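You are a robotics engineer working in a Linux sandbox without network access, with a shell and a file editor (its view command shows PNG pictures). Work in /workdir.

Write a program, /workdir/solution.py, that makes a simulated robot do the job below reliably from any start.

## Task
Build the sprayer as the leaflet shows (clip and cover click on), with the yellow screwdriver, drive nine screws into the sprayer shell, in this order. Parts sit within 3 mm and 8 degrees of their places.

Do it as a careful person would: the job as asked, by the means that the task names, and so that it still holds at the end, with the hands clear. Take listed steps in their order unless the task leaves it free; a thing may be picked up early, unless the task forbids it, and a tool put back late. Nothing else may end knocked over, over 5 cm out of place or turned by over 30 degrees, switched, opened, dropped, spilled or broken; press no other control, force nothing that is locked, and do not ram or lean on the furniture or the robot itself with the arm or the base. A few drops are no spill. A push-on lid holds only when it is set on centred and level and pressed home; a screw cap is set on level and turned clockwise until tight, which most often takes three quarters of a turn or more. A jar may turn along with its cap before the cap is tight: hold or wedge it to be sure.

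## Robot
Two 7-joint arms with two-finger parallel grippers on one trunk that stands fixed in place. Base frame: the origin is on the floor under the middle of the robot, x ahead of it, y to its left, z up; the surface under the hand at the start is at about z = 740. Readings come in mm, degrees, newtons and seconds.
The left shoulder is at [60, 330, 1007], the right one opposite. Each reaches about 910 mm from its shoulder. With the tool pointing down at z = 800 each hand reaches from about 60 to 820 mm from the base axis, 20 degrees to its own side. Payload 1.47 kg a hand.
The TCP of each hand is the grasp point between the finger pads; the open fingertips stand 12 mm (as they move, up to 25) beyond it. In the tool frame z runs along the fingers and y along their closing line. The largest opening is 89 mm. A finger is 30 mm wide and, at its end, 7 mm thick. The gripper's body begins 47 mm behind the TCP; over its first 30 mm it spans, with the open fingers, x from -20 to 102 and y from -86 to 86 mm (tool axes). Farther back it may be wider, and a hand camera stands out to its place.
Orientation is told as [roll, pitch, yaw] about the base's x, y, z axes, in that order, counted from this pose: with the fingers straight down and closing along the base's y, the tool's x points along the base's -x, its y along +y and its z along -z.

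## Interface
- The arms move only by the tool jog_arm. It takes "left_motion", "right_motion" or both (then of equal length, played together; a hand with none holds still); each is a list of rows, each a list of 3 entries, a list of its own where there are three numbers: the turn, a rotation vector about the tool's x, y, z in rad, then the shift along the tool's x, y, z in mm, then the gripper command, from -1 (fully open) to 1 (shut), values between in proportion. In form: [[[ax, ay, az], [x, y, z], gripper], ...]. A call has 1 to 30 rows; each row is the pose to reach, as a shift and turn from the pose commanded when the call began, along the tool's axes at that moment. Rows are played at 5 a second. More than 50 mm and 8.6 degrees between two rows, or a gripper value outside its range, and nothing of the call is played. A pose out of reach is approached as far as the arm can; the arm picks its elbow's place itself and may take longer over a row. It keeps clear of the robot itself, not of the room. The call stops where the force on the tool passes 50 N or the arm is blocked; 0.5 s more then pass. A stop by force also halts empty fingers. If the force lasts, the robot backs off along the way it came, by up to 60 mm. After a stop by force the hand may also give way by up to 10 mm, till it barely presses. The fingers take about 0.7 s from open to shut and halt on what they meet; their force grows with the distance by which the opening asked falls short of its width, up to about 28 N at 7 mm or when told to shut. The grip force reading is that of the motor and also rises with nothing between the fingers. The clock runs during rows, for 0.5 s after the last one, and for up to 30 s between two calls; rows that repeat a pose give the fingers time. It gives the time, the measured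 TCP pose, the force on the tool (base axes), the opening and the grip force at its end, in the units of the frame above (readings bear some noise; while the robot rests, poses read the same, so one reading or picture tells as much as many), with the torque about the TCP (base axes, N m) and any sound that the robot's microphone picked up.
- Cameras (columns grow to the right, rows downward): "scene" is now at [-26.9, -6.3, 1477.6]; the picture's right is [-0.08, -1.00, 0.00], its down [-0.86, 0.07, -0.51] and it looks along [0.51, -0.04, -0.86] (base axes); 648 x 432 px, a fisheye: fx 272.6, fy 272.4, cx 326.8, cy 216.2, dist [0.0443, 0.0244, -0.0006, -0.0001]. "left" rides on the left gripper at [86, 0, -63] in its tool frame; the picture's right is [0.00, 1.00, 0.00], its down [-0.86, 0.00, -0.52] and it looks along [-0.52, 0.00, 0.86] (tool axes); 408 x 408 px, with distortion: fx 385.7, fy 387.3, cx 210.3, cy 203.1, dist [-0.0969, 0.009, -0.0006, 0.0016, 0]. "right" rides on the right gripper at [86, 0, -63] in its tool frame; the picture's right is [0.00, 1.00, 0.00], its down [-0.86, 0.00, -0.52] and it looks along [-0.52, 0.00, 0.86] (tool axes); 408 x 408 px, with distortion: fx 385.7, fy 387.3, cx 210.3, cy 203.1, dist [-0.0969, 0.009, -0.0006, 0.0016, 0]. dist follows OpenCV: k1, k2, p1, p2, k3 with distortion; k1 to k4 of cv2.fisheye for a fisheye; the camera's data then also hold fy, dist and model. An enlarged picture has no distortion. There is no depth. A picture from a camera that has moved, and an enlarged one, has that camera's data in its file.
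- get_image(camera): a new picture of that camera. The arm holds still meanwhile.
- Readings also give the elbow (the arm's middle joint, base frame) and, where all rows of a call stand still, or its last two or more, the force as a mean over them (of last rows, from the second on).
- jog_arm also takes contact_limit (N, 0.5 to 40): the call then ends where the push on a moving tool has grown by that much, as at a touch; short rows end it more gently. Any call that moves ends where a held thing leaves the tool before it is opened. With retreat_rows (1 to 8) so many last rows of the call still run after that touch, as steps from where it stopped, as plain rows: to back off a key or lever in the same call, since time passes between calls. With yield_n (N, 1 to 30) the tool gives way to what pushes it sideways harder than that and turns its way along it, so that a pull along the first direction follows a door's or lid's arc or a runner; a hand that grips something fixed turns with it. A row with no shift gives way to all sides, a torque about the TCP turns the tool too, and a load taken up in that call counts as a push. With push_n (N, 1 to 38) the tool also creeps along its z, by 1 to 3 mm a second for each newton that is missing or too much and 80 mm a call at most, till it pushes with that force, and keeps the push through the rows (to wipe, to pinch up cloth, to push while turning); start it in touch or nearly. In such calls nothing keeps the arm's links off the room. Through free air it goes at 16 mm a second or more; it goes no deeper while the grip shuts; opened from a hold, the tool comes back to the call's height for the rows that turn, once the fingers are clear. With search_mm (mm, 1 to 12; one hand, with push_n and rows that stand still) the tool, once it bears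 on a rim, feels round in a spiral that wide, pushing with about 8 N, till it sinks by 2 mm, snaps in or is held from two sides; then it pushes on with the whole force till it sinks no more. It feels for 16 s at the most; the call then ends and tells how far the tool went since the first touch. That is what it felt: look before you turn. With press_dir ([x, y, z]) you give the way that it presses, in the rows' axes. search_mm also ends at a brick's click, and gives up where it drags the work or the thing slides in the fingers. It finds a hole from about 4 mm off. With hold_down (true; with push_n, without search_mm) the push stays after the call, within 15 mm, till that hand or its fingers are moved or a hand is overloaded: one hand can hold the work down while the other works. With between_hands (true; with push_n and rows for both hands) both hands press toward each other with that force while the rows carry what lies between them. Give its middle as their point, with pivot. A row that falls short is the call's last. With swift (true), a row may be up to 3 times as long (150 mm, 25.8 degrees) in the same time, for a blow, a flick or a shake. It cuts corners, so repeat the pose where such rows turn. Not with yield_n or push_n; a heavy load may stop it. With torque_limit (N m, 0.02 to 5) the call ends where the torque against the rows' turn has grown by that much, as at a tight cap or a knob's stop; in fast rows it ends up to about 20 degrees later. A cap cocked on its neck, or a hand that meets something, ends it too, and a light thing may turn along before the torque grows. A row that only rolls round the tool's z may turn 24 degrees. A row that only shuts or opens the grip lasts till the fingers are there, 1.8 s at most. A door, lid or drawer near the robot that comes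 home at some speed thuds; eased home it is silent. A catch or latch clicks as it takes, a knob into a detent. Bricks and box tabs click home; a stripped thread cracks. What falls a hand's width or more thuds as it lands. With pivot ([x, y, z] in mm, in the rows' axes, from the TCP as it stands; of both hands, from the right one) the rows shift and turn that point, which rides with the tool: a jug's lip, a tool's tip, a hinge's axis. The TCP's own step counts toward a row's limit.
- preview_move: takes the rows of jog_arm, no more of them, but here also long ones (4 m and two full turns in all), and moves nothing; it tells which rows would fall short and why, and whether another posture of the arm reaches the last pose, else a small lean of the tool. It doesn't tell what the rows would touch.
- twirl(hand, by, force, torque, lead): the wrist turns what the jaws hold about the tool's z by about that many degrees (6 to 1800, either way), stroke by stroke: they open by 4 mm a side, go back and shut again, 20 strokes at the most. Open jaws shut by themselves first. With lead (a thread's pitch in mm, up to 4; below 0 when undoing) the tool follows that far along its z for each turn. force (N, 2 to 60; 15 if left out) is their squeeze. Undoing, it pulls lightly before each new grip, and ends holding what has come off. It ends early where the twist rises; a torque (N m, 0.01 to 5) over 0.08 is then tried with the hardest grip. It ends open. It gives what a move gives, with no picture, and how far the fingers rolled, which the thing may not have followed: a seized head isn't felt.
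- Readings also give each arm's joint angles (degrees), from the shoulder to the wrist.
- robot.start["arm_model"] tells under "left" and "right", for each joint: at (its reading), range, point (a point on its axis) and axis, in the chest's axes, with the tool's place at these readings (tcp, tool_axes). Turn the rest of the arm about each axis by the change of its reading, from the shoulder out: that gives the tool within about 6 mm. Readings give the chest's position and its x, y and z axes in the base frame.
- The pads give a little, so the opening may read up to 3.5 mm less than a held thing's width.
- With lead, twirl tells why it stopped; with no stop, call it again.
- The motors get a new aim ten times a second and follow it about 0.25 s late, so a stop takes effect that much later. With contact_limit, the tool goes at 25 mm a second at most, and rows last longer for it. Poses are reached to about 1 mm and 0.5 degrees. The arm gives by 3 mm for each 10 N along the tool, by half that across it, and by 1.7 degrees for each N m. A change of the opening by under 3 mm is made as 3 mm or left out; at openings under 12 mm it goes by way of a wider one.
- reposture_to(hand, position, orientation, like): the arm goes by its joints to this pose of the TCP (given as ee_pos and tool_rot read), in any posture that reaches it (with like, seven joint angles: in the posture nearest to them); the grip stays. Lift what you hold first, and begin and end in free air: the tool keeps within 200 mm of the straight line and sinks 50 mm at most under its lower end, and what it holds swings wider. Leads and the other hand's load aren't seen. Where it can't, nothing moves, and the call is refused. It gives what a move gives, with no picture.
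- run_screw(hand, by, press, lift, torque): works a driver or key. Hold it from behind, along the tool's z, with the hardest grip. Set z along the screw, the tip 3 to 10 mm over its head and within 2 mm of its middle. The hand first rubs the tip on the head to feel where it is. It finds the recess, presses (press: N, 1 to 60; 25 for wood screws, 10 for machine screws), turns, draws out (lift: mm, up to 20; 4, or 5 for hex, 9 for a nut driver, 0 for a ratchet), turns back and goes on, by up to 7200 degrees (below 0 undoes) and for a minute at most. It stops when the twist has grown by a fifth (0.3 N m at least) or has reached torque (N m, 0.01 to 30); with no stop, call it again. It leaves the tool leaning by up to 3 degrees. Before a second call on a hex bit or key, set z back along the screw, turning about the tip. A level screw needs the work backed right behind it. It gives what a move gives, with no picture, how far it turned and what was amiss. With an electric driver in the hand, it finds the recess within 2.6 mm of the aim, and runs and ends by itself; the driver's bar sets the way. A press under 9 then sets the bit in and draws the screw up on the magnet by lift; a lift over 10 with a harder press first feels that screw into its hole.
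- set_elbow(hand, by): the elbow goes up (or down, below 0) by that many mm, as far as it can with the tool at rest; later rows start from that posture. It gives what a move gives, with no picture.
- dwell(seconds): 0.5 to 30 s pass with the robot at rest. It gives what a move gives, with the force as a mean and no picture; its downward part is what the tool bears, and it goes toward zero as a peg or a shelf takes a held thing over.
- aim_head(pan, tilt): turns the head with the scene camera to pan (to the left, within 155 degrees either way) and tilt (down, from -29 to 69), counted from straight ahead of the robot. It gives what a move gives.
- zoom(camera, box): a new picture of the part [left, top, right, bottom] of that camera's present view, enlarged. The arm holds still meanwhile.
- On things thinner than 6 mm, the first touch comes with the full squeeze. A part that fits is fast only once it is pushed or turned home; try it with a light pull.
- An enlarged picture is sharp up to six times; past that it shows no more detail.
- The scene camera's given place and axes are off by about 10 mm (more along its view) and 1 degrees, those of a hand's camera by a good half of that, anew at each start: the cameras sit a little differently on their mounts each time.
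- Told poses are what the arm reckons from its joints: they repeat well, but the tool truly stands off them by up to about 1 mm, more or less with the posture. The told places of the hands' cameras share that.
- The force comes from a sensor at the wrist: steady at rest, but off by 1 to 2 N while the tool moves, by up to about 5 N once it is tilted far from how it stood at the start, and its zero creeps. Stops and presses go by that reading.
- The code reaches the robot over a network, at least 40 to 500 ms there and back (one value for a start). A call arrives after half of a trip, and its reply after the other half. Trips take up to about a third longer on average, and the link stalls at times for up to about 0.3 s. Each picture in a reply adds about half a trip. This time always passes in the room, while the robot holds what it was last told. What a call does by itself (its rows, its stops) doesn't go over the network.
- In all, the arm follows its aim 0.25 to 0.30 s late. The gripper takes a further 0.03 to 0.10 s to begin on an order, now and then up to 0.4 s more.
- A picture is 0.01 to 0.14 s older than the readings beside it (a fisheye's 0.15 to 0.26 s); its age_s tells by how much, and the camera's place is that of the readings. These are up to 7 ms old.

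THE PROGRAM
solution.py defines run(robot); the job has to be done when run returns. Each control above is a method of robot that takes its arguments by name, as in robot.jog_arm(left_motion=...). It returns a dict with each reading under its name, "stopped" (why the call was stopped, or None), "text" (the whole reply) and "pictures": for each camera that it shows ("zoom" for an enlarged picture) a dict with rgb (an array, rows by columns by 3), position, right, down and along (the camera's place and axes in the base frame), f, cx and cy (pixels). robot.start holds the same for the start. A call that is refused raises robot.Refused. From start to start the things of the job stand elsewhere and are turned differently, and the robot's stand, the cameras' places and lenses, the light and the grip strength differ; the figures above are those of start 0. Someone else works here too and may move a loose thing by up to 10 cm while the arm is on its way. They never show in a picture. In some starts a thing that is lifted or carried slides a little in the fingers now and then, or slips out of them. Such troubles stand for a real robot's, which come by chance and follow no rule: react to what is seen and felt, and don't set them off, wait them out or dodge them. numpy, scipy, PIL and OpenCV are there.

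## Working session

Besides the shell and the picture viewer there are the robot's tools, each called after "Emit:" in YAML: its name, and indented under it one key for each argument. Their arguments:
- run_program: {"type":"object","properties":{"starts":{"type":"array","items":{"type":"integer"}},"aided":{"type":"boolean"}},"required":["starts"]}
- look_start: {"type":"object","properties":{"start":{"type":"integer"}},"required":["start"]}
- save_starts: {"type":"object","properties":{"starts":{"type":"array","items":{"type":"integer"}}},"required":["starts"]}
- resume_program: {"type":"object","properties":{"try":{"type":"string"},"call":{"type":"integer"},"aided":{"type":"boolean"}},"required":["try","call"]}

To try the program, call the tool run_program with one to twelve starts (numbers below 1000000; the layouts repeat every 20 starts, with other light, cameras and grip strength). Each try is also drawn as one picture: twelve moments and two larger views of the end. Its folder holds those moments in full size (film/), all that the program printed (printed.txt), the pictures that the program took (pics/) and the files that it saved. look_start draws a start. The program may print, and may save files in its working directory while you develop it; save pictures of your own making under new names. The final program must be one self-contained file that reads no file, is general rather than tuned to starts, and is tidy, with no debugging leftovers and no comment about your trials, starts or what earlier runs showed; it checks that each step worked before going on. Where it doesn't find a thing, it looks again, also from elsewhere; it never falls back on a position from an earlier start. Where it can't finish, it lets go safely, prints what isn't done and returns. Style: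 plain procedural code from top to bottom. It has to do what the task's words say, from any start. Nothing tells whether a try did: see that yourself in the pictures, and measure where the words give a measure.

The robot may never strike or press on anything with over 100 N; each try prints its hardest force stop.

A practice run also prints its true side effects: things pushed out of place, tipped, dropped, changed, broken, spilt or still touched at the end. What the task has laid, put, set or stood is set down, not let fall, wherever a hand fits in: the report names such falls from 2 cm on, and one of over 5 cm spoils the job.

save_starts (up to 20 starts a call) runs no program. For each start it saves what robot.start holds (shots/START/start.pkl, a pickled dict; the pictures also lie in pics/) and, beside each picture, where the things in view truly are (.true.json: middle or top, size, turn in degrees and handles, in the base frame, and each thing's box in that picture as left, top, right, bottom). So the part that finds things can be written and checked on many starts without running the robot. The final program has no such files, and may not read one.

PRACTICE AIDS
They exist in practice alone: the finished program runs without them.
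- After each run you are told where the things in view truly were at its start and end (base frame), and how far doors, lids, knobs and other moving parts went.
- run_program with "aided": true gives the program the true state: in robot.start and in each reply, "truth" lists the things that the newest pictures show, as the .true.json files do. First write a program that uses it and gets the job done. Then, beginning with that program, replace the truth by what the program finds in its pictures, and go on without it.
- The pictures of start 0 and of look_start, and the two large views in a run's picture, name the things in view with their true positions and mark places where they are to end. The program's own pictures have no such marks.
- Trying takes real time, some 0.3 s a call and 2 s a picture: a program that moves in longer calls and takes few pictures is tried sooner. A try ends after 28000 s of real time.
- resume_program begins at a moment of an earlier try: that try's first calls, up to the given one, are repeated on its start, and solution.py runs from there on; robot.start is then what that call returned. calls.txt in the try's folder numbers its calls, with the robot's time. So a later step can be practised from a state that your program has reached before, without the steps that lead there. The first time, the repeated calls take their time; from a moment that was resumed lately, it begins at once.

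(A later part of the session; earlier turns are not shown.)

```bash
cd /workdir && cat src/10_base.py src/12_solids.py src/15_models.py
```

```text
"""Builds the sprayer after its leaflet and drives the nine screws.

Poses are 4 x 4 matrices in the base frame, lengths are in mm and angles in degrees.
"""
import cv2
import numpy as np
from scipy.optimize import least_squares
from scipy.spatial import ConvexHull, cKDTree
from scipy.spatial.transform import Rotation

HANDS = ("left", "right")
SIDE = {"left": 1, "right": -1}
X, Y, Z = np.eye(3)

state = {}


class Trouble(Exception):
    """A step did not work."""


# ---------------------------------------------------------------- poses

def shift(*xyz):
    pose = np.eye(4)
    pose[:3, 3] = np.ravel(xyz)
    return pose


def turn(axis, degrees=None):
    """A turn about an axis, or by a rotation vector in radians where no angle is given."""
    vector = np.asarray(axis, float)
    if degrees is not None:
        vector = vector / np.linalg.norm(vector) * np.radians(degrees)
    pose = np.eye(4)
    pose[:3, :3] = cv2.Rodrigues(vector)[0]
    return pose


def inverse(pose):
    out = np.eye(4)
    out[:3, :3] = pose[:3, :3].T
    out[:3, 3] = -pose[:3, :3].T @ pose[:3, 3]
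    return out


def apply(pose, points):
    return np.asarray(points, float) @ pose[:3, :3].T + pose[:3, 3]


def rotation_vector(pose):
    return Rotation.from_matrix(pose[:3, :3]).as_rotvec()


def nudge(step):
    """The pose of a small step: a rotation vector, then a shift."""
    return shift(step[3:6]) @ turn(step[:3])


def gap(a, b):
    """Distance and angle between two poses."""
    step = inverse(a) @ b
    return np.linalg.norm(step[:3, 3]), np.degrees(np.linalg.norm(rotation_vector(step)))


def heading(vector):
    return np.degrees(np.arctan2(vector[1], vector[0]))


def swing(a, b):
    """The shortest turn that takes direction a to direction b."""
    axis = np.cross(a, b)
    sine = np.linalg.norm(axis)
    return turn(axis / max(sine, 1e-9) * np.arctan2(sine, np.dot(a, b)))


def raised(pose, by):
    return shift(0, 0, by) @ pose


def pointing_down(yaw, tilt=0.0):
    """A tool orientation; a positive tilt turns the hand's camera towards the vertical."""
    return turn(Z, yaw) @ turn(Y, 180 + tilt)


# ---------------------------------------------------------------- arm kinematics

def forward(hand, joints):
    """Tool places, tool axes and Jacobians for rows of joint angles."""
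    model = state["arm_model"][hand]
    axes = np.tile(np.eye(3), (len(joints), 1, 1))
    offset = np.zeros((len(joints), 3))
    lines, points = [], []
    for j in range(7):
        axis = np.array(model["axis"][j]) / np.linalg.norm(model["axis"][j])
        point = np.array(model["point"][j])
        lines.append(axes @ axis)
        points.append(axes @ point + offset)
        cross = np.cross(np.eye(3), axis)
        angle = np.radians(joints[:, j] - model["at"][j])[:, None, None]
        axes = axes @ (np.eye(3) + np.sin(angle) * cross + (1 - np.cos(angle)) * (cross @ cross))
        offset = points[-1] - axes @ point
    tcp = axes @ np.array(model["tcp"]) + offset
    lines, points = np.stack(lines, 2), np.stack(points, 2)
    jacobian = np.concatenate([np.cross(lines, tcp[:, :, None] - points, axis=1), 200 * lines], 1)
    return tcp + state["chest"], axes @ np.array(model["tool_axes"]).T, jacobian


def converge(hand, poses, joints, rounds):
    """Moves rows of joint angles towards the poses. The last joint is left to turn without end."""
    low, high = np.array(state["arm_model"][hand]["range"]).T + [[6], [-6]]
    low[3], low[6], high[6] = 38, -np.inf, np.inf
    for _ in range(rounds):
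        tcp, axes, jacobian = forward(hand, joints)
        twist = Rotation.from_matrix(poses[:, :3, :3] @ axes.transpose(0, 2, 1)).as_rotvec()
        error = np.hstack([poses[:, :3, 3] - tcp, 200 * twist])
        damped = jacobian @ jacobian.transpose(0, 2, 1) + 50 * np.eye(6)
        step = np.degrees(jacobian.transpose(0, 2, 1) @ np.linalg.solve(damped, error[:, :, None]))[:, :, 0]
        step /= np.maximum(1, np.abs(step).max(1, keepdims=True) / 25)
        joints = np.clip(joints + step, low, high)
    return joints, np.linalg.norm(error, axis=1)


def postures(hand, poses):
    """Elbow-up joint angles for each pose, and how easy it is (below 0: out of reach)."""
    poses = np.array(poses).reshape(-1, 4, 4)
    wrist = poses[:, :3, 3] - 250 * poses[:, :3, 2] - state["arm_model"][hand]["point"][0]
    joints = np.tile([0.0, 25, 0, 95, 0, 60, 0], (len(poses), 1))
    joints[:, 0] = state["arm_model"][hand]["axis"][0][2] * heading(wrist.T)
    _, axes, jacobian = forward(hand, joints)
    across = np.cross(axes[:, :, 1], poses[:, :3, 1])
    joints[:, 6] = np.degrees(np.arctan2((across * jacobian[:, 3:, 6]).sum(1) / 200,
                                         (axes[:, :, 1] * poses[:, :3, 1]).sum(1)))
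    joints, error = converge(hand, poses, joints, 14)
    joints[:, 6] = (joints[:, 6] + 180) % 360 - 180
    ease = np.min([(joints[:, 3] - 40) / 25, (165 - joints[:, 3]) / 20, (168 - np.abs(joints[:, 6])) / 20,
                   (joints[:, 5] - 15) / 20, (165 - joints[:, 5]) / 20, (110 - np.abs(joints[:, 4])) / 40,
                   np.ones(len(poses))], axis=0)
    return joints, np.where(error < 1, ease, -9)


# ---------------------------------------------------------------- moving the hands

def call(control, **arguments):
    reply = getattr(state["robot"], control)(**arguments)
    if "t" in reply:
        state["reply"] = reply
        if reply["stopped"] or "ound" in reply["text"]: say("      >", reply["stopped"], [(k, reply[k]) for k in reply if "ound" in k], [l for l in reply["text"].split("\n") if "ound" in l])
    return reply


def reading(hand, name):
    return np.array(state["reply"][f"{hand}_{name}"], float)


def tool(hand):
    """The measured pose of a hand."""
    roll, pitch, yaw = reading(hand, "tool_rot")
    return shift(reading(hand, "ee_pos") + state[hand]["offset"]) @ turn(Z, yaw) @ turn(Y, pitch) @ turn(X, roll) @ turn(Y, 180)


def play(hand, poses, **options):
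    """Plays the poses as rows and keeps track of the commanded pose. Returns why it stopped, or None."""
    arm = state[hand]
    for first in range(0, len(poses), 20):
        start = arm["aim"]
        steps = [inverse(start) @ pose for pose in poses[first:first + 20]]
        rows = [[rotation_vector(s).tolist(), s[:3, 3].tolist(), arm["grip"]] for s in steps]
        reply = call("jog_arm", **{f"{hand}_motion": rows}, **options)
        arm["aim"] = start @ steps[-1]
        if reply["stopped"]:
            way = [start] + list(poses[first:first + 20])
            arm["aim"] = nearest_on_way(way, tool(hand))
            return reply["stopped"]
        distance, angle = gap(arm["aim"], tool(hand))
        if not options and (distance > 6 or angle > 3):
            arm["aim"] = tool(hand)
            state["short"] = np.array([distance, angle, first, len(poses)])
            return "fell short"
    return None


def nearest_on_way(way, pose):
    fine = [p for a, b in zip(way, way[1:]) for p in between(a, b, 0.25, 0.25)]
    return min(fine, key=lambda p: np.linalg.norm(p[:3, 3] - pose[:3, 3]) + np.abs(p - pose)[:3, :3].sum() * 20)


def between(a, b, step=45.0, angle=8.0, extra_twist=0.0):
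    """Poses on the straight way from a to b, ending with b."""
    lean = swing(a[:3, 2], b[:3, 2])
    twist = heading((inverse(lean @ a) @ b)[:3, 0]) + extra_twist
    lean, way = rotation_vector(lean), b[:3, 3] - a[:3, 3]
    degrees = np.hypot(np.degrees(np.linalg.norm(lean)), twist)
    count = int(np.ceil(max(np.linalg.norm(way) / step, degrees / angle, 1)))
    poses = []
    for part in np.arange(1, count + 1) / count:
        pose = turn(lean * part) @ a @ turn(Z, twist * part)
        pose[:3, 3] = a[:3, 3] + way * part
        poses.append(pose)
    return poses


def move(hand, *poses, step=45.0, **options):
    """Straight moves through the poses."""
    way = [state[hand]["aim"], *poses]
    return play(hand, [p for a, b in zip(way, way[1:]) for p in between(a, b, step)], **options)


def home_in(hand, goal):
    """Makes up for what the arm still stands off a goal that it was sent to."""
    for _ in range(3):
        distance, angle = gap(goal, tool(hand))
        say("    home", goal[:3, 3] - tool(hand)[:3, 3], angle)
        if distance < 0.3 and angle < 0.2:
            return
        move(hand, goal @ inverse(tool(hand)) @ state[hand]["aim"])


def set_opening(hand, width):
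    """Opens or shuts the fingers and returns the opening that they reach."""
    state[hand]["grip"] = float(np.clip(1 - width / 44.4, -1, 1))
    play(hand, [state[hand]["aim"]])
    return float(reading(hand, "gripper_width"))


def follow(hand, poses):
    """The joint angles that the arm would end with after the poses, or None where it would get stuck."""
    joints = reading(hand, "joint angles")[None]
    for pose in poses:
        joints, error = converge(hand, pose[None], joints, 3)
        if error[0] > 8 or abs(joints[0, 6]) > 178:
            return None
    return joints[0]


def way_to(hand, goal):
    """Rows that take the hand to the goal, above all that stands between; None where the arm could not follow them."""
    start, wanted = state[hand]["aim"], postures(hand, goal)[0][0]
    for extra in (0, 360, -360):
        lift = max(0, 10 - room_for(hand, [start] + between(start, goal, 10, 4, extra)).min())
        up, over = raised(start, lift), raised(goal, lift)
        way = between(up, over, extra_twist=extra)
        way = between(start, up) + way + between(over, goal) if lift else way
        end = follow(hand, way)
        if end is not None and abs(end[6] - wanted[6]) < 120:
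            return way
    return None


def travel(hand, goal):
    """Takes the hand to the goal, directly or else by way of a fresh posture near the robot."""
    if max(gap(state[hand]["aim"], goal)) < 0.1:
        return
    for direct in (True, False):
        way = way_to(hand, goal)
        stop = "fell short" if way is None else play(hand, way)
        if stop is None:
            return
        say("travel", way is None, state.get("short"), state["reply"]["text"][:300] if way is not None else "")
        if stop != "fell short":
            raise Trouble(f"the {hand} hand was stopped on its way: {stop}")
        if direct:
            reposture(hand, goal)
    raise Trouble(f"the {hand} arm cannot get there")


def reposture(hand, goal):
    """Draws the hand back and turns it by the joints as it will be at the goal, with the elbow up."""
    say("reposture", hand, reading(hand, "joint angles"), postures(hand, goal)[0][0])
    start = state[hand]["aim"]
    near = np.array([400, 250 * SIDE[hand], 980])
    back, turned = (shift(near - pose[:3, 3]) @ pose for pose in (start, goal))
    move(hand, raised(start, max(0, 900 - start[2, 3])))
    move(hand, back)
    angles = Rotation.from_matrix((turned @ turn(Y, 180))[:3, :3]).as_euler("xyz", degrees=True)
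    try:
        call("reposture_to", hand=hand, position=(near - state[hand]["offset"]).tolist(), orientation=angles.tolist(),
             like=postures(hand, turned)[0][0].tolist())
    except state["robot"].Refused as refusal:
        raise Trouble(f"the {hand} arm cannot get there") from refusal
    state[hand]["aim"] = turned if gap(turned, tool(hand))[0] < 3 else tool(hand)


def park(hand):
    travel(hand, shift(300, 500 * SIDE[hand], 1050) @ pointing_down(90 * SIDE[hand]))


def other(hand):
    return HANDS[hand == "left"]


# ---------------------------------------------------------------- cameras

def told_pose(picture):
    left, _, right = np.linalg.svd(np.array([picture["right"], picture["down"], picture["along"]]).T)
    pose = shift(picture["position"])
    pose[:3, :3] = left @ right
    return pose


def camera_pose(camera):
    if camera == "scene":
        return state["scene"]["told"] @ state["scene"]["error"]
    return tool(camera) @ state[camera]["mount"] @ state[camera]["error"]


def pixel_in_frame(camera, point):
    """Where a point lies in a camera's plain picture, and the pixels per mm there."""
    lens = state[camera]["lens"]
    local = apply(inverse(camera_pose(camera)), point)
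    radius = np.hypot(*local[:2]) / max(local[2], 1e-6)
    if lens["model"] == "fisheye":
        angle = np.arctan(radius)
        bent = angle * (1 + lens["dist"][0] * angle ** 2 + lens["dist"][1] * angle ** 4)
    else:
        bent = radius * (1 + lens["dist"][0] * min(radius, 1) ** 2)
    pixel = [lens["cx"], lens["cy"]] + lens["f"] * bent * local[:2] / max(np.hypot(*local[:2]), 1e-6)
    return pixel, lens["f"] / np.linalg.norm(local)


def look(camera, point, field):
    """An enlarged picture about a point, some field mm wide."""
    pixel, scale = pixel_in_frame(camera, point)
    size = np.array(state[camera]["lens"]["rgb"].shape[1::-1])
    half = min(scale * field, size[1]) / 2
    middle = np.clip(pixel, half, size - half)
    picture = call("zoom", camera=camera, box=[*(middle - half).tolist(), *(middle + half).tolist()])["pictures"]["zoom"]
    told = shift(state[camera]["offset"]) @ told_pose(picture)
    rgb = np.clip(np.asarray(picture["rgb"]) * state[camera]["gains"], 0, 255).astype(np.uint8)
    return {"camera": camera, "rgb": rgb, "told": told, "pose": told @ state[camera]["error"],
            "f": picture["f"], "middle": np.array([picture["cx"], picture["cy"]]),
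            "hands": {h: (tool(h), float(reading(h, "gripper_width"))) for h in HANDS}}


def project(view, points):
    local = apply(inverse(view["pose"]), points)
    return view["middle"] + view["f"] * local[..., :2] / local[..., 2:]


def on_level(view, pixels, height):
    """The points at a given height that are seen at the pixels."""
    flat = (np.asarray(pixels, float) - view["middle"]) / view["f"]
    rays = np.concatenate([flat, np.ones_like(flat[..., :1])], -1) @ view["pose"][:3, :3].T
    eye = view["pose"][:3, 3]
    return eye + rays * (height - eye[2]) / rays[..., 2:]


def scale_at(view, point):
    return view["f"] / apply(inverse(view["pose"]), point)[2]


def viewpoint(hand, point, distance, yaw, tilt):
    """The tool pose that puts the point in the middle of the hand's picture."""
    return shift(point) @ pointing_down(yaw, tilt) @ shift(
        -apply(state[hand]["mount"], [0, 0, distance]))


def begin(robot):
    start = robot.start
    state.clear()
    state.update(robot=robot, reply=start, arm_model=start["arm_model"], chest=np.array(start["chest position"]),
                 things={}, done=[], grasps={}, tall=np.full((450, 800), TABLE, np.float32))
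    for camera in ("scene",) + HANDS:
        state[camera] = {"lens": start["pictures"][camera], "error": np.eye(4), "offset": np.zeros(3), "gains": np.ones(3)}
    for hand in HANDS:
        state[hand].update(mount=inverse(tool(hand)) @ told_pose(start["pictures"][hand]), aim=tool(hand), grip=-1.0, load=None)
        park(hand)
    call("aim_head", pan=0, tilt=55)
    state["scene"]["told"] = told_pose(call("get_image", camera="scene")["pictures"]["scene"])


# ---------------------------------------------------------------- convex solids

def solid(colour, corners):
    """A convex piece: its corners, its planes, and points along its edges with the two faces that meet there."""
    corners = np.array(corners, float)
    hull = ConvexHull(corners)
    rim = []
    for face, (ends, neighbours) in enumerate(zip(hull.simplices, hull.neighbors)):
        for k, other in enumerate(neighbours):
            first, second = hull.equations[[face, other], :3]
            if face < other and first @ second < 0.9999:
                a, b = corners[np.delete(ends, k)]
                length = np.linalg.norm(b - a)
                count = int(round(length / 1.5))
                rim += [[a + (b - a) * (j + 0.5) / count, (b - a) / length, first, second] for j in range(count)]
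    return {"colour": colour, "corners": corners[hull.vertices], "rim": np.array(rim).reshape(-1, 4, 3),
            "planes": np.unique(hull.equations.round(4), axis=0)}


def block(colour, xs, ys, zs, bevel=0.0):
    signs = np.array([[a, b, c] for a in (-1, 1) for b in (-1, 1) for c in (-1, 1)])
    low, high = np.sort([xs, ys, zs]).T
    return solid(colour, np.vstack([(low + high) / 2 + signs * ((high - low) / 2 - bevel * (1 - axis)) for axis in np.eye(3)]))


def lathe(colour, profile, pose=np.eye(4)):
    """A round piece about the x axis, from pairs of place and radius."""
    angles = np.linspace(0, 2 * np.pi, 32 if max(r for _, r in profile) > 5 else 12, endpoint=False)
    return solid(colour, apply(pose, [[x, r * np.cos(a), r * np.sin(a)] for x, r in profile for a in angles]))


def arch(colour, xs, middle, half_width, floor, height):
    """A vault along x with full shoulders."""
    angles = np.linspace(0.01, np.pi - 0.01, 21)
    across, up = np.sign(np.cos(angles)) * np.abs(np.cos(angles)) ** 0.6, np.sin(angles) ** 0.6
    return solid(colour, [[x, middle + half_width * a, floor + height * b] for x in xs for a, b in [(1, 0), (-1, 0), *zip(across, up)]])


def ribs(rows, pose, floor):
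    """Grey blocks on a floor, from rows of x from, x to, y from, y to, top."""
    return [solid("light", apply(pose, [[x, y, z] for x in row[:2] for y in row[2:4] for z in (floor, row[4])])) for row in rows]


def posts(x, inner, outer, top):
    """Rows for the four posts of a cradle."""
    return [(a * x - 1.5, a * x + 1.5, b * inner, b * outer, top) for a in (-1, 1) for b in (-1, 1)]


def corners_of(pieces):
    return np.vstack([piece["corners"] for piece in pieces])


def cast(bodies, eye, rays):
    """Where rays from the eye first meet one of the (pieces, pose) bodies: multiple of the ray, colour, normal.

    Only the first body keeps its colours.
    """
    depth, colour, normal = np.full(len(rays), np.inf), np.full(len(rays), "", "U8"), np.zeros((len(rays), 3))
    for index, (pieces, pose) in enumerate(bodies):
        origin, local = apply(inverse(pose), eye), rays @ pose[:3, :3]
        for piece in pieces:
            planes = piece["planes"]
            facing = local @ planes[:, :3].T + 1e-12
            reach = -(planes[:, :3] @ origin + planes[:, 3]) / facing
            entry = np.where(facing < 0, reach, -np.inf)
            near = entry.max(1)
            hit = (near < np.where(facing > 0, reach, np.inf).min(1)) & (near < depth) & (near > 0)
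            depth[hit], colour[hit] = near[hit], "other" if index else piece["colour"]
            normal[hit] = planes[entry[hit].argmax(1), :3] @ pose[:3, :3].T
    return depth, colour, normal


# ---------------------------------------------------------------- the sprayer
# Each part's axes are those of the shell once it is in: x towards the tip, y away from the grip, z up.

TABLE = 740.0
SHELL_MIDDLE = 31.65
NOSE = 91.0
BOSSES = np.array([[-100, 81.5, 17.4], [-100, 38.5, 17.4], [-12, 79.5, 20.4], [98, 80.5, 17.6], [98, 39.5, 17.6],
                   [-83, 20, 16.2], [-9, 20, 16.2], [-83, -81, 16.2], [-13, -81, 16.2]])
BOSS_GROUPS = [[0, 1, 5], [2, 6], [3, 4], [7, 8]]

ACROSS = turn(Z, 90)
SHAPES = {
    "motor": [lathe("black", [(-15.5, 11.4), (-14.9, 12), (-8.9, 12)]), lathe("light", [(-8.9, 12), (14.1, 12), (15, 11.1)]),
              lathe("brass", [(16, 2.8), (17, 2.8)]), lathe("brass", [(17, 1), (20.2, 1)])],
    "head": [block("black", (-14, 7), (-13, 13), (-13, 13), 1.5), block("light", (7, 14), (-13, 13), (-13, 13), 1.4),
             solid("light", [[x, y, z] for x, y in ((-3.4, 6.4), (-3.4, -6.4), (4, 0)) for z in (12, 13.1)]),
             block("light", (-10.2, -3.4), (-2.2, 2.2), (12, 13.1))],
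    "clip": [block("orange", (-6, 6), (-16, 16), (6, 8.5), 0.6)]
            + [solid("orange", [[x, side * y, z] for x in (-6, 6) for y, z in ((12.6, 6), (15.8, 6), (15.8, -8.4), (13.6, -8.4), (12.6, -7))])
               for side in (-1, 1)],
    "filter": [lathe("yellow", [(-15, 9.3), (-14.3, 9.9), (14.3, 9.9), (15, 9.3)]), lathe("light", [(-18, 2), (18, 2)])],
    "green": [block("green", (-17, 17), (-0.8, 0.8), (-15, 15)), block("light", (4, 10), (-5, -0.8), (-11, -4), 0.3),
              block("black", (-8, 2), (-2.5, -0.8), (-9, -1))]
             + [block("brass", (x - 1.5, x + 1.5), (-0.9, -0.7), (8, 13)) for x in np.linspace(-12.5, 12.5, 6)],
    "jet": [lathe("brass", [(-11, 6.2), (-10.2, 7), (10.2, 7), (11, 6.2)]), lathe("brass", [(11, 3.1), (30.3, 3.1), (33, 1.8)])],
    "lamp": [block("blue", (-0.8, 0.8), (-16, 16), (1.5, 13))]
            + [block("blue", (-0.8, 0.8), (4.4 * side, 16 * side), (-13, 1.5)) for side in (-1, 1)]
            + [block("light", (0.8, 1.8), (y * side - 2, y * side + 2), (z - 2, z + 2))
               for y, z in ((4, 8), (9.5, 2), (8.5, -6)) for side in (-1, 1)],
    "black": [block("black", (-8, 8), (-2.25, 2.25), (-14, 13.7), 0.6), block("light", (-2.8, 2.8), (-2.5, 2.5), (-2.2, 14))],
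    "red": [block("red", (-8, 8), (-2.25, 2.25), (-14, 13.7), 0.6), block("light", (-2.8, 2.8), (-2.5, 2.5), (-2.2, 14))],
    "cell": [lathe("purple", [(-32.3, 8), (-31.3, 9), (22.7, 9)], ACROSS), lathe("light", [(22.7, 9), (31.3, 9), (32.3, 8)], ACROSS)],
    "switch": [block("teal", (-10, 10), (-3.2, 3.2), (-10.5, 8.8), 0.4), block("light", (-3, 3), (-1.6, 1.6), (8.8, 10.6), 0.3)],
    "driver": [lathe("yellow", [(-91, 14), (-88, 17), (-77, 17)]), lathe("black", [(-77, 17), (-9, 17)]),
               lathe("yellow", [(-9, 17), (41, 17), (55, 8)]), lathe("light", [(55, 5.5), (60, 4.5), (65, 2)]),
               lathe("light", [(65, 1.9), (91, 1.9)])],
    "holder": [lathe("black", [(-35, 34), (-29, 34)], turn(Y, -90)), lathe("black", [(-29, 22), (35, 22)], turn(Y, -90))],
    "cover": [arch("light", (-111, -94), 60, 30, -13.5, 24), arch("light", (-94, 2), 60, 32.5, -13.5, 27),
              arch("light", (2, 111), 60, 30, -13.5, 24), block("light", (-92, -56), (-80, 32), (-13.5, 6.5)),
              block("light", (-17, -2), (-80, 32), (-13.5, 6.5)), block("light", (-56, -17), (12, 32), (-13.5, 6.5)),
              solid("light", [[-47 + side * x, y, z] for side in (-1, 1) for z in (-13.5, 6.5)
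                              for x, y in ((45, -72), (45, -80), (43.5, -86), (39, -90.5), (33, -92))])],
}
WELLS = np.column_stack([BOSSES[:, :2], [7.5, 7.5, 10.5, 7.5, 7.5, 6.5, 6.5, 6.5, 6.5]])

# Where each part sits in the shell, in the order of the leaflet, and where it waits on the parts board.
SEATS = {"motor": (-76.5, 60, 7), "head": (-41.1, 60, 7), "clip": (-76.5, 60, 13.5), "filter": (38.9, 60, 7),
         "green": (-2.2, 60, 9), "jet": (72.9, 60, 7), "lamp": (90.4, 60, 9.5), "black": (-75.2, -65.8, 5.4),
         "red": (-75.2, 5.9, 5.4), "cell": (-75.2, -30, 8.8), "switch": (-37.2, 21.4, 8.8), "cover": (0, 0, 19.5)}
CRADLES = {"motor": (-68, 78, 14), "filter": (-68, 11, 12), "green": (68, 78, 17), "jet": (-8, 11, 9), "lamp": (72, 11, 15),
           "red": (-22, -37, 16), "black": (-22, -87, 16), "cell": (-78, -63.5, 11)}

SHAPES["board"] = [block("light", (-110, 110), (-112.5, 112.5), (-6, 0))] + [
    piece for pose, rows in (
        (shift(-68, 78, 0), posts(12.8, 12.2, 14.5, 12)), (shift(0, 78, 0), posts(11.2, 13.2, 15.6, 11)),
        (shift(68, 78, 0), posts(14.2, 1, 3, 11)), (shift(-68, 11, 0), posts(12.3, 10.2, 12.7, 11)),
        (shift(-8, 11, 0), posts(8.3, 7.2, 9.7, 8.5)), (shift(72, 11, 0) @ ACROSS, posts(13.3, 1, 3, 11)),
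        (shift(-22, -37, 0), posts(5, 2.6, 4.5, 11)), (shift(-22, -87, 0), posts(5, 2.6, 4.5, 11)),
        (shift(-78, -63.5, 0) @ ACROSS, posts(29.8, 9.2, 11.8, 10.5)), (shift(28, -60, 0), posts(7, 3.3, 5.3, 11)))
    for piece in ribs(rows, pose, 0)]
SHAPES["shell"] = ribs([
    (-111, 111, 34, 86, -4), (-111, 111, 84, 92.5, 6), (-111, 111, 27, 36, 6), (-111, -106, 29, 91, 6), (106, 111, 29, 91, 6),
    (111, 118, 36, 84, 16), (45, 75, 17, 34, 20), (-93, -2, -91, 30, -4), (-93, -89.5, -91, 30, 6), (-5.5, -2, -91, 30, 6),
    (-93, -2, -91, -87.5, 6), (-60.5, -56.5, -72, 14, 6), (-18, -14, -72, 14, 6), (-58, -16, 12, 16.5, 6), (-58, -16, -74, -70, 6),
    (-43.5, -37, 84, 87, 11), (46.5, 53, 84, 87, 11), (21.5, 28, 33, 36, 11), (-90, -87, -76.5, -70, 11),
    (-49, -42, -88, -85, 11), (-8.5, -5, -32, -25, 11),
    (-94.3, -92, 54, 66, 4), (-61, -55, 54, 66, 4), (-27, -15, 54, 66, 5), (10.5, 24, 54, 66, 5), (54, 62, 54, 66, 4),
    (84, 86.2, 54, 66, 3), (-85, -68, 73, 77, 5), (-85, -68, 43, 47, 5), (87.5, 93.4, 71.9, 78.2, 9), (87.5, 93.4, 41.8, 48.1, 9),
    (-85.5, -65, 1.5, 10.2, 5), (-85.5, -65, -70.2, -61.5, 5), (-49.5, -25, 16, 27, 6)], np.eye(4), -20) + [
    piece for pose, rows in (
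        (shift(-76.5, 60, 0), posts(12.8, 12.2, 14.8, 6) + posts(7, 12.9, 17, 9)), (shift(-41.1, 60, 0), posts(11.2, 13.2, 15.8, 3)),
        (shift(38.9, 60, 0), posts(12.3, 10.2, 12.8, 6)), (shift(72.9, 60, 0), posts(8.3, 7.2, 9.8, 7)),
        (shift(-75.2, -30, 0) @ ACROSS, posts(29.8, 9.2, 12, 9)))
    for piece in ribs(rows, pose, -20)] + [
    lathe("light", [(-20, 2.7), (z + 0.5, 2.7)], shift(x, y, 0) @ turn(Y, -90)) for x, y, z in BOSSES]
SHAPES["nest"] = ribs([(-127, 127, -106, 112, -25.5)], np.eye(4), -31) + ribs([
    (-121, -111, 45, 77, 2), (118, 128, 45, 77, 2), (-70, -37, 93, 103, 2), (57, 90, 91, 101, 2), (77, 105, 19, 30, 2),
    (-103, -93, -64, -37, 2), (-2, 8, -64, -37, 2), (-60, -30, -102, -91, 2)], np.eye(4), -26)

# Along which of its axes the fingers may close on a thing, and how wide it is there.
GRIPS = {"motor": [(X, 30.5), (Y, 24)], "head": [(Y, 26), (X, 28), (Z, 26)], "clip": [(X, 12), (Y, 31.6)],
         "filter": [(X, 30), (Y, 19.8)], "green": [(Y, 1.6)], "jet": [(Y, 14)], "lamp": [(X, 1.6)],
         "black": [(Y, 4.5), (X, 16)], "red": [(Y, 4.5), (X, 16)], "cell": [(X, 18)], "switch": [(Y, 6.4), (X, 20)],
         "driver": [(Y, 34)], "cover": [(X, 15)]}
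# The big things are taken by a piece near their centre of weight: the grip's front bar, and the driver's waist.
HANDLES = {"cover": ([block("light", (-7.5, 7.5), (-16, 16), (-10, 10))], (-9.5, -20, -3.5)),
           "driver": ([lathe("black", [(-16, 17), (16, 17)])], (-20, 0, 0))}
FIXTURES = ("shell", "nest", "holder", "driver", "cover")
ROLL_AXES = {"motor": X, "filter": X, "jet": X, "cell": Y, "driver": X}
REVERSIBLE = ("clip", "switch", "filter", "black", "red")

# The ways in which a thing can lie: as in the shell, on an end, on a side, or upside down.
UPRIGHT, OVER = np.eye(4), turn(X, 180)
ON_REAR, ON_FRONT, ON_LEFT, ON_RIGHT = turn(Y, -90), turn(Y, 90), turn(X, -90), turn(X, 90)
LIES = {
    "motor": [UPRIGHT, ON_REAR, ON_FRONT], "filter": [UPRIGHT, ON_REAR], "jet": [UPRIGHT, ON_REAR], "cell": [UPRIGHT],
    "head": [UPRIGHT, ON_LEFT, ON_RIGHT, OVER, ON_REAR, ON_FRONT], "clip": [UPRIGHT, ON_REAR, OVER, ON_LEFT],
    "green": [UPRIGHT, ON_LEFT, ON_RIGHT], "lamp": [UPRIGHT, ON_REAR, ON_FRONT],
    "black": [UPRIGHT, ON_LEFT, ON_REAR, OVER], "red": [UPRIGHT, ON_LEFT, ON_REAR, OVER],
    "switch": [UPRIGHT, ON_LEFT, ON_REAR], "driver": [UPRIGHT], "cover": [UPRIGHT], "holder": [UPRIGHT],
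}
```

```bash
cd /workdir && cat src/20_holes.py src/30_calibrate.py src/40_fit.py src/45_search.py
```

```text
def grey(view):
    return cv2.cvtColor(view["rgb"], cv2.COLOR_RGB2GRAY).astype(np.float32)


def find_holes(view, height, radius, rim, least=0.8):
    """Pixels of dark round holes in a light rim that lie level at about the given height."""
    centre = on_level(view, np.array(view["rgb"].shape[1::-1]) / 2, height)
    to_pixels = (project(view, centre + np.eye(3)[:2]) - project(view, centre)).T
    reach = int(rim * scale_at(view, centre)) + 2
    rows, columns = np.mgrid[-reach:reach + 1, -reach:reach + 1]
    out = np.linalg.norm(np.stack([columns, rows], -1) @ np.linalg.inv(to_pixels).T, axis=-1)
    pattern = np.clip((out - radius) * scale_at(view, centre) + 0.5, 0, 1).astype(np.float32)
    image = grey(view)
    match = cv2.matchTemplate(image, pattern, cv2.TM_CCOEFF_NORMED, mask=(out < rim).astype(np.float32))
    match[~(np.abs(match) < 1.01)] = 0
    pixels = []
    while match.max() > least:
        row, column = np.unravel_index(match.argmax(), match.shape)
        cv2.circle(match, (int(column), int(row)), reach, 0, -1)
        patch = image[row:row + 2 * reach + 1, column:column + 2 * reach + 1]
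        light, dark = np.median(patch[(out > (radius + rim) / 2) & (out < rim)]), patch[out < 0.7 * radius].mean()
        if dark < 0.75 * light:
            weight = np.clip((0.8 * light + 0.2 * dark - patch) / (0.4 * (light - dark)), 0, 1) * (out < 0.85 * rim)
            pixels.append(reach + np.array([column, row]) + [np.average(a, weights=weight) for a in (columns, rows)])
    return np.array(pixels).reshape(-1, 2)


def match_pattern(points, pattern, tolerance):
    """Lays most of a flat pattern on the points. Returns how many it meets, its level pose and where its points fall."""
    seen, wanted = points[:, 0] + 1j * points[:, 1], pattern[:, 0] + 1j * pattern[:, 1]
    tree, best = cKDTree(points[:, :2]), (0, 1, 0)
    for a, b in zip(*np.triu_indices(len(wanted), 1)):
        factor = (seen[None] - seen[:, None]) / (wanted[b] - wanted[a])
        first, second = np.nonzero(np.abs(np.abs(factor) - 1) < 0.09)
        if abs(wanted[b] - wanted[a]) < 80 or not len(first):
            continue
        factor = factor[first, second]
        laid = seen[first, None] + factor[:, None] * (wanted - wanted[a])
        score = np.clip(1 - (tree.query(np.stack([laid.real, laid.imag], -1))[0] / tolerance) ** 4, 0, 1).sum(1)
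        k = score.argmax()
        if score[k] > best[0]:
            best = (score[k], factor[k], seen[first[k]] - factor[k] * wanted[a])
    score, factor, origin = best
    laid = origin + factor * wanted
    return score, shift(origin.real, origin.imag, 0) @ turn(Z, np.degrees(np.angle(factor))), np.column_stack([laid.real, laid.imag])


def holes_in(views, height, radius, rim, least):
    """The holes of several views, as (view, pixel) pairs and as points at the given height."""
    found = [(view, pixel) for view in views for pixel in find_holes(view, height, radius, rim, least)]
    return found, np.array([on_level(view, pixel, height) for view, pixel in found]).reshape(-1, 3)


def sight_bosses(views, pose, least=0.8):
    """Matches the holes in views of one camera place to the bosses of a shell near the pose."""
    height = apply(pose, BOSSES)[:, 2].mean()
    found, points = holes_in(views, height, 1.0, 2.2, least)
    near = np.linalg.norm(points - pose[:3, 3], axis=1) < 180
    flat = on_level(views[0], project(views[0], apply(pose, BOSSES)), height)
    score, turned, laid = match_pattern(points[near], flat - pose[:3, 3], 4.0)
    if score < 4.5 or gap(turned, np.eye(4))[1] > 8:
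        return []
    distance, index = cKDTree(laid).query(points[:, :2])
    return [(view, pixel, boss) for (view, pixel), off, boss in zip(found, distance, index) if off < 5]


def adjust(camera, sightings, pose, freedom):
    """Fits the error of a camera's mount and the shell's pose, within its freedom, to sightings of the bosses."""
    spread = np.array(freedom + [0.012] * 3 + [7, 7, 12] + ([0.0012] * 3 + [0.4] * 3) * len(sightings))
    rays = [np.array([(pixel - view["middle"]) / view["f"] for view, pixel, _ in group]) for group in sightings]

    def misses(values):
        steps = [nudge(step) for step in (values * spread).reshape(-1, 6)]
        out = [values]
        for group, ray, jitter in zip(sightings, rays, steps[2:]):
            eye = group[0][0]["told"] @ steps[1] @ jitter
            local = apply(inverse(eye) @ pose @ steps[0], BOSSES[[boss for *_, boss in group]])
            miss = (local[:, :2] - ray * local[:, 2:]).ravel() / (0.25 if camera == "scene" else 0.06)
            out.append(miss / (1 + (miss / 4) ** 2) ** 0.25)
        return np.concatenate(out)

    steps = (least_squares(misses, np.zeros(len(spread)), method="lm").x * spread).reshape(-1, 6)
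    state[camera]["error"] = nudge(steps[1])
    return pose @ nudge(steps[0])


def spread_viewpoints(hand, point, distance, count):
    """Reachable viewpoints of a point that differ from each other as much as possible."""
    poses = np.array([viewpoint(hand, point, distance, yaw, tilt) for yaw in range(0, 360, 15) for tilt in (-12, 10, 31)])
    joints, ease = postures(hand, poses)
    poses, roll = poses[ease > 0.3], joints[ease > 0.3, 6]
    chosen = [np.abs(roll).argmax()]
    while len(chosen) < min(count, len(poses)):
        apart = np.linalg.norm((poses[:, None] - poses[chosen])[..., :3, :3] * [1, 1, 2], axis=(2, 3))
        chosen.append(apart.min(1).argmax())
    return poses[sorted(chosen, key=lambda k: roll[k])]


def look_at_bosses(hand, pose):
    return [look(hand, apply(pose, BOSSES[group].mean(0)), 125) for group in BOSS_GROUPS]


def survey():
    """Enlarged pictures of the whole bench from the head."""
    for hand in HANDS:
        park(hand)
    return [look("scene", np.array([x, y, TABLE]), 380) for x in (440, 750) for y in (-560, -280, 0, 280, 560)]


def find_shell(views):
    height = TABLE + SHELL_MIDDLE + BOSSES[:, 2].mean()
    score, pose, _ = match_pattern(holes_in(views, height, 1.0, 2.2, 0.65)[1], BOSSES, 2.5)
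    if score < 5.5:
        raise Trouble("the shell was not found")
    return raised(pose, TABLE + SHELL_MIDDLE)


def balance(camera, views):
    """Sets a camera's gains so that the grey shell in the views comes out neutral."""
    pixels = np.vstack([view["rgb"].reshape(-1, 3) for view in views]).astype(float)
    high = pixels.max(1)
    pixels = pixels[(high > 100) & (high < 237) & (pixels.min(1) > 0.75 * high)]
    state[camera]["gains"] = state[camera]["gains"] / np.median(pixels / pixels.mean(1, keepdims=True), axis=0)


def calibrate():
    """Finds the shell and, by its bosses, how the cameras sit on their mounts and by how much the arms differ."""
    pose = find_shell(survey())
    views = [look("scene", pose[:3, 3], 290)]
    from_head = sight_bosses(views, pose, 0.65)
    balance("scene", views)
    found = []
    for hand in HANDS:
        sightings = []
        for place in spread_viewpoints(hand, pose[:3, 3], 330, 6):
            travel(hand, place)
            sightings += filter(None, [sight_bosses(look_at_bosses(hand, pose), pose)])
        park(hand)
        if len(sightings) < 3:
            raise Trouble(f"the {hand} camera did not make out the shell")
        balance(hand, [group[0][0] for group in sightings])
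        pose = adjust(hand, sightings, pose, [0.1, 0.1, 1, 99, 99, 99])
        found.append(pose)
    pose = between(*found, step=gap(*found)[0] * 0.6 + 1e-3, angle=90)[0]
    if pose[2, 2] > np.cos(np.radians(1)):
        pose = shift(pose[0, 3], pose[1, 3], TABLE + SHELL_MIDDLE) @ turn(Z, heading(pose[:3, 0]))
    for hand, own in zip(HANDS, found):
        state[hand]["offset"] = pose[:3, 3] - own[:3, 3]
        state[hand]["aim"] = shift(state[hand]["offset"]) @ state[hand]["aim"]
    if from_head:
        adjust("scene", [from_head], pose, [0.001] * 3 + [0.5] * 3)
    state["things"].update(shell=pose, nest=pose)


# ---------------------------------------------------------------- fitting a model to pictures

# Hue, its spread, and the least saturation.
HUES = {"red": (0, 11, 0.4), "orange": (24, 8, 0.45), "brass": (41, 9, 0.4), "yellow": (46, 9, 0.45), "green": (137, 18, 0.2),
        "teal": (175, 7, 0.48), "table": (190, 16, 0.18), "blue": (227, 14, 0.26), "purple": (260, 16, 0.35)}


def ramp(values, zero, one):
    return np.clip((values - zero) / (one - zero), 0, 1)


def likeness(rgb, colour):
    """How much each pixel looks like a colour, from 0 to 1."""
    hue, saturation, value = cv2.split(cv2.cvtColor(rgb / np.float32(255), cv2.COLOR_RGB2HSV))
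    if colour == "light":
        return ramp(value, 0.27, 0.4) * ramp(saturation, 0.3, 0.18)
    if colour == "black":
        return np.maximum(ramp(value, 0.2, 0.13) * ramp(saturation, 0.7, 0.5), ramp(value, 0.42, 0.3) * ramp(saturation, 0.25, 0.15))
    middle, width, least = HUES[colour]
    vivid = ramp(saturation, 0.75 * least, 1.15 * least)
    return ramp(np.abs((hue - middle + 180) % 360 - 180), 1.5 * width, 0.8 * width) * vivid * ramp(value, 0.04, 0.1)


def tip_reach(opening):
    """How far the fingertips stand beyond the TCP."""
    return np.interp(opening, [0, 10, 22, 36, 53, 71, 89], [24.4, 25.1, 25.5, 24.6, 22.6, 18.4, 12.5])


FINGER = [block("black", (-15.6, 15.6), (-0.3, 7.5), (-40, 0.6)), block("black", (-15, 15), (0, 16), (-70, -10.5))]


def fingers_in(view):
    """The fingers of both hands as they stood for a view, if they were near enough to matter."""
    return [(FINGER, pose @ turn(Z, half) @ shift(0, opening / 2, tip_reach(opening)))
            for pose, opening in view["hands"].values() for half in (0, 180) if view["camera"] != "scene"]


def outline(pieces, pose, view, others):
    """Points on a model's edges that a view shows, the way across each edge, and the colours on its two sides."""
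    eye = view["pose"][:3, 3]
    point, along, first, second = (np.vstack([piece["rim"] for piece in pieces]) @ pose[:3, :3].T).transpose(1, 0, 2)
    ray = point + pose[:3, 3] - eye
    front = np.array([(ray * first).sum(1) < 0, (ray * second).sum(1) < 0])
    across = np.cross(ray / np.linalg.norm(ray, axis=1, keepdims=True), along)
    length = np.linalg.norm(across, axis=1)
    keep = ((front[0] != front[1]) | front[0] & ((first * second).sum(1) < 0.45)) & (length > 0.3)
    pixel = project(view, eye + ray)
    keep &= ((pixel > 4) & (pixel < np.array(view["rgb"].shape[1::-1]) - 5)).all(1)
    ray, across, out = ray[keep], across[keep] / length[keep, None], (first + second)[keep]
    rays = np.vstack([ray + 0.03 * out, ray - 0.35 * across, ray + 0.35 * across])
    depth, colour, normal = (np.array(np.split(a, 3)) for a in cast([(pieces, pose)] + others, eye, rays))
    step = (colour[1] != colour[2]) | ((normal[1] * normal[2]).sum(1) < 0.5)
    keep = ((depth[0] - 1) * np.linalg.norm(ray, axis=1) > -0.3) & step
    return eye + ray[keep], across[keep], colour[1:, keep]


def edge_offsets(view, points, across, colours, reach):
    """How far across, in mm, the picture's best edge lies from each point, and how well it suits."""
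    scale = scale_at(view, points.mean(0))
    pace = max(1 / scale, reach / 12)
    count = int(np.ceil(reach / pace)) + 3
    offsets = np.arange(-count, count + 1) * pace
    pixels = project(view, points[:, None] + offsets[:, None] * across[:, None]).astype(np.float32)
    smooth = cv2.GaussianBlur(view["rgb"].astype(np.float32), (0, 0), max(0.8, 0.6 * pace * scale))
    profile = cv2.remap(smooth, pixels[..., 0], pixels[..., 1], cv2.INTER_LINEAR, borderMode=cv2.BORDER_REPLICATE)
    slope = np.linalg.norm(profile[:, 3:-1] - profile[:, 1:-3], axis=2)
    change = np.zeros_like(slope)
    for colour in set(colours.ravel()) - {"", "other"}:
        like = likeness(profile, colour)
        change += (like[:, :-4] - like[:, 4:]) * ((colours[0] == colour) * 1 - (colours[1] == colour))[:, None]
    suit = slope / (slope + 18) * np.clip(0.45 + 0.8 * change, 0.1, 1)
    peak = (slope[:, 1:-1] >= slope[:, :-2]) & (slope[:, 1:-1] >= slope[:, 2:])
    best = (suit[:, 1:-1] * peak * np.exp(-(offsets[3:-3] / reach) ** 2)).argmax(1) + 1
    rows = np.arange(len(best))
    before, top, after = (slope[rows, best + k] for k in (-1, 0, 1))
    fine = np.clip(0.5 * (after - before) / np.maximum(2 * top - before - after, 1e-3), -0.5, 0.5)
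    return offsets[best + 2] + fine * pace, suit[rows, best] * peak[rows, best - 1]


def refine(pieces, pose, views, freedom, others=(), reaches=(3, 2, 1.4, 1, 0.7, 0.7), axes=np.eye(4)):
    """Draws a model's edges onto those of the views. The freedom gives degrees and mm along the given axes.

    Returns the pose and the share of the edges that the pictures bear out.
    """
    spread = np.concatenate([np.radians(freedom[:3]), freedom[3:]])
    frame = axes[:3, :3]
    start, values, share = pose, np.zeros(6), 0.0
    for reach in reaches:
        rows, found = [], []
        for view in views:
            points, across, colours = outline(pieces, pose, view, list(others) + fingers_in(view))
            if len(points) > 3:
                rows.append(np.hstack([np.cross(points - pose[:3, 3], across) @ frame, across @ frame]) * spread)
                found.append(edge_offsets(view, points, across, colours, reach))
        if not rows:
            return pose, 0.0
        rows, (offset, suit) = np.vstack(rows), np.hstack(found)
        step = np.zeros(6)
        for _ in range(4):
            weight = 4 * suit / (1 + ((offset - rows @ step) / (0.3 * reach)) ** 2)
            step = np.linalg.solve(rows.T * weight @ rows + np.eye(6), rows.T * weight @ offset - values)
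        values += step
        pose = shift(start[:3, 3] + frame @ (values * spread)[3:]) @ turn(frame @ (values * spread)[:3]) @ shift(-start[:3, 3]) @ start
        share = np.mean((np.abs(offset - rows @ step) < 0.6 * reach) * ramp(suit, 0.08, 0.2))
    return pose, share


def find_wells(view, point):
    """Pixels of the dark spots in a view that are of a well's size at the distance of the point."""
    scale = scale_at(view, point)
    image = cv2.GaussianBlur(grey(view), (0, 0), 0.7)
    ground = cv2.morphologyEx(image, cv2.MORPH_CLOSE, cv2.getStructuringElement(cv2.MORPH_ELLIPSE, (2 * int(5 * scale) + 1,) * 2))
    _, _, boxes, middles = cv2.connectedComponentsWithStats(((image < 0.68 * ground) & (ground > 60)).astype(np.uint8))
    area = boxes[:, 4] / scale ** 2
    return middles[(area > 12) & (area < 60) & (boxes[:, 2:4].max(1) < 11 * scale) & (boxes[:, 4] > 0.45 * boxes[:, 2] * boxes[:, 3])]


def fit_wells(pose, views, freedom):
    """Fits the cover, from a few mm off, to its wells in the views. Returns the pose and how many sightings agree."""
    spread = np.concatenate([np.radians(freedom[:3]), freedom[3:]])
    outward = np.column_stack([np.zeros(9), (WELLS[:, 1] > 30) * (WELLS[:, 1] - 60) / 28, np.ones(9)])
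    spots = []
    for view in views:
        towards = apply(inverse(pose), view["pose"][:3, 3]) - WELLS
        facing = (outward * towards).sum(1) > 0.4 * np.linalg.norm(outward, axis=1) * np.linalg.norm(towards, axis=1)
        spots += [(view, well, find_wells(view, well_point)) for well, well_point in zip(WELLS[facing], apply(pose, WELLS[facing]))]
    spots = [spot for spot in spots if len(spot[2])]

    def misses(values):
        out = []
        for view, well, pixels in spots:
            point = apply(pose @ nudge(values * spread), well)
            offsets = (pixels - project(view, point)) / scale_at(view, point)
            out.append(offsets[np.linalg.norm(offsets, axis=1).argmin()])
        return np.array(out).reshape(-1, 2)

    values = np.zeros(6)
    for scale in (4, 1.5, 0.5):
        values = least_squares(lambda v: np.append(misses(v), 0.2 * v), values, loss="cauchy", f_scale=scale).x
    return pose @ nudge(values * spread), (np.linalg.norm(misses(values), axis=1) < 0.9).sum()


def cut_out(view, point, field, density):
    """A part of a view about a point, some field mm wide, at so many pixels per mm."""
    factor, size = density / scale_at(view, point), int(field * density)
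    offset = size / 2 - project(view, point) * factor
    smooth = cv2.GaussianBlur(view["rgb"], (0, 0), max(0.3, 0.4 / factor))
    rgb = cv2.warpAffine(smooth, np.column_stack([np.eye(2) * factor, offset]), (size, size), borderValue=(255, 0, 255))
    return dict(view, rgb=rgb, f=view["f"] * factor, middle=view["middle"] * factor + offset)


def paint(bodies, view, low, high):
    """The colours that the bodies would show in a box of a view."""
    columns, rows = np.meshgrid(np.arange(low[0], high[0]), np.arange(low[1], high[1]))
    flat = (np.column_stack([columns.ravel(), rows.ravel()]) - view["middle"]) / view["f"]
    rays = np.column_stack([flat, np.ones(len(flat))]) @ view["pose"][:3, :3].T
    return cast(bodies, view["pose"][:3, 3], rays)[1].reshape(columns.shape)


def colour_maps(pieces, view):
    """For each colour of a model, how much the pixels have it, and how rare it is in the view."""
    maps = {colour: likeness(view["rgb"], colour) for colour in {piece["colour"] for piece in pieces}}
    return {colour: (like, 1 - 0.7 * like.mean()) for colour, like in maps.items()}


def colour_match(pieces, pose, view, maps, slide, others=()):
    """How well a model's colours match a view, at best 1, when it is slid by up to so many pixels; and that slide."""
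    pixels = project(view, apply(pose, corners_of(pieces)))
    size = np.array(view["rgb"].shape[1::-1])
    low = np.clip(pixels.min(0).astype(int) - 3, slide, size - slide)
    high = np.clip(pixels.max(0).astype(int) + 5, slide, size - slide)
    if (high - low).min() < 3:
        return -1.0, np.zeros(2)
    painted = paint([(pieces, pose), *others], view, low, high)
    score, most = 0.0, 1e-6
    for colour, (like, rare) in maps.items():
        inside = (painted == colour).astype(np.float32)
        around = cv2.dilate(inside, np.ones((5, 5))) * (painted == "")
        window = like[low[1] - slide:high[1] + slide, low[0] - slide:high[0] + slide]
        mask = inside - around * rare ** 2
        score = score + cv2.matchTemplate(window, mask.astype(np.float32), cv2.TM_CCORR) - inside.sum() * (1 - rare)
        score = score - (inside.sum() - cv2.matchTemplate(window, inside, cv2.TM_CCORR)) * 0.5
        most += inside.sum() * rare
    row, column = np.unravel_index(score.argmax(), score.shape)
    return score.max() / most, np.array([column, row]) - slide


def span(name):
    return np.ptp(corners_of(SHAPES[name]), axis=0).max()


def resting(name, lie, point, level):
    """The pose of a thing that lies in the given way on a level."""
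    return shift(point[0], point[1], level - apply(lie, corners_of(SHAPES[name]))[:, 2].min()) @ lie


def search(name, view, point, reach, poses, others=()):
    """Slides each pose over a view by up to reach mm from the point. Returns (match, pose) pairs, the best first."""
    density = np.clip(36 / span(name), 0.35, 1.3)
    small = cut_out(view, point, 2 * reach + 1.6 * span(name) + 12, density)
    maps, found = colour_maps(SHAPES[name], small), []
    for pose in poses:
        pose = shift(on_level(small, project(small, point), pose[2, 3]) - pose[:3, 3]) @ pose
        match, slide = colour_match(SHAPES[name], pose, small, maps, int(reach * density), others)
        found.append((match, shift(on_level(small, project(small, pose[:3, 3]) + slide, pose[2, 3]) - pose[:3, 3]) @ pose))
    return sorted(found, key=lambda pair: -pair[0])


def judge(name, pose, views, others=()):
    """How well the colours of a thing at a pose match the views."""
    matches = []
    for view in views:
        small = cut_out(view, pose[:3, 3], 1.8 * span(name) + 20, min(np.clip(70 / span(name), 0.6, 2.5), scale_at(view, pose[:3, 3])))
        matches.append(colour_match(SHAPES[name], pose, small, colour_maps(SHAPES[name], small), 0, list(others) + fingers_in(view))[0])
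    return np.mean(matches)


def colour_spots(name, views):
    """The places on the bench where the colours of a thing gather, strongest first, each with a view of it."""
    spots = []
    colours = {piece["colour"] for piece in SHAPES[name]}
    colours = colours if name in ("motor", "head", "black", "holder", "cover") else colours - {"light", "black"}
    for view in views:
        size = np.array(view["rgb"].shape[1::-1])
        width = span(name) * scale_at(view, on_level(view, size / 2, TABLE)) / 4
        strength = np.inf
        for colour in colours:
            like = cv2.resize(likeness(view["rgb"], colour), None, fx=0.25, fy=0.25, interpolation=cv2.INTER_AREA)
            if colour != "light":
                like -= cv2.morphologyEx(like, cv2.MORPH_OPEN, np.ones((int(1.1 * width),) * 2), borderType=cv2.BORDER_REPLICATE)
            strength = np.minimum(strength, cv2.GaussianBlur(like, (0, 0), width / 4) * (4 if colour == "light" else 1))
        for row, column in zip(*np.nonzero((strength == cv2.dilate(strength, np.ones((7, 7)))) & (strength > 0.03))):
            pixel = 4 * np.array([column, row]) + 1.5
            inset = ramp(min(*pixel, *(size - pixel)), 0, 4 * width)
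            spots.append((strength[row, column] * inset, on_level(view, pixel, TABLE + 12), view))
    chosen = []
    for _, point, view in sorted(spots, key=lambda spot: -spot[0]):
        if all(np.linalg.norm(point - other) > 0.5 * span(name) for other, _ in chosen):
            chosen.append((point, view))
    return chosen
```

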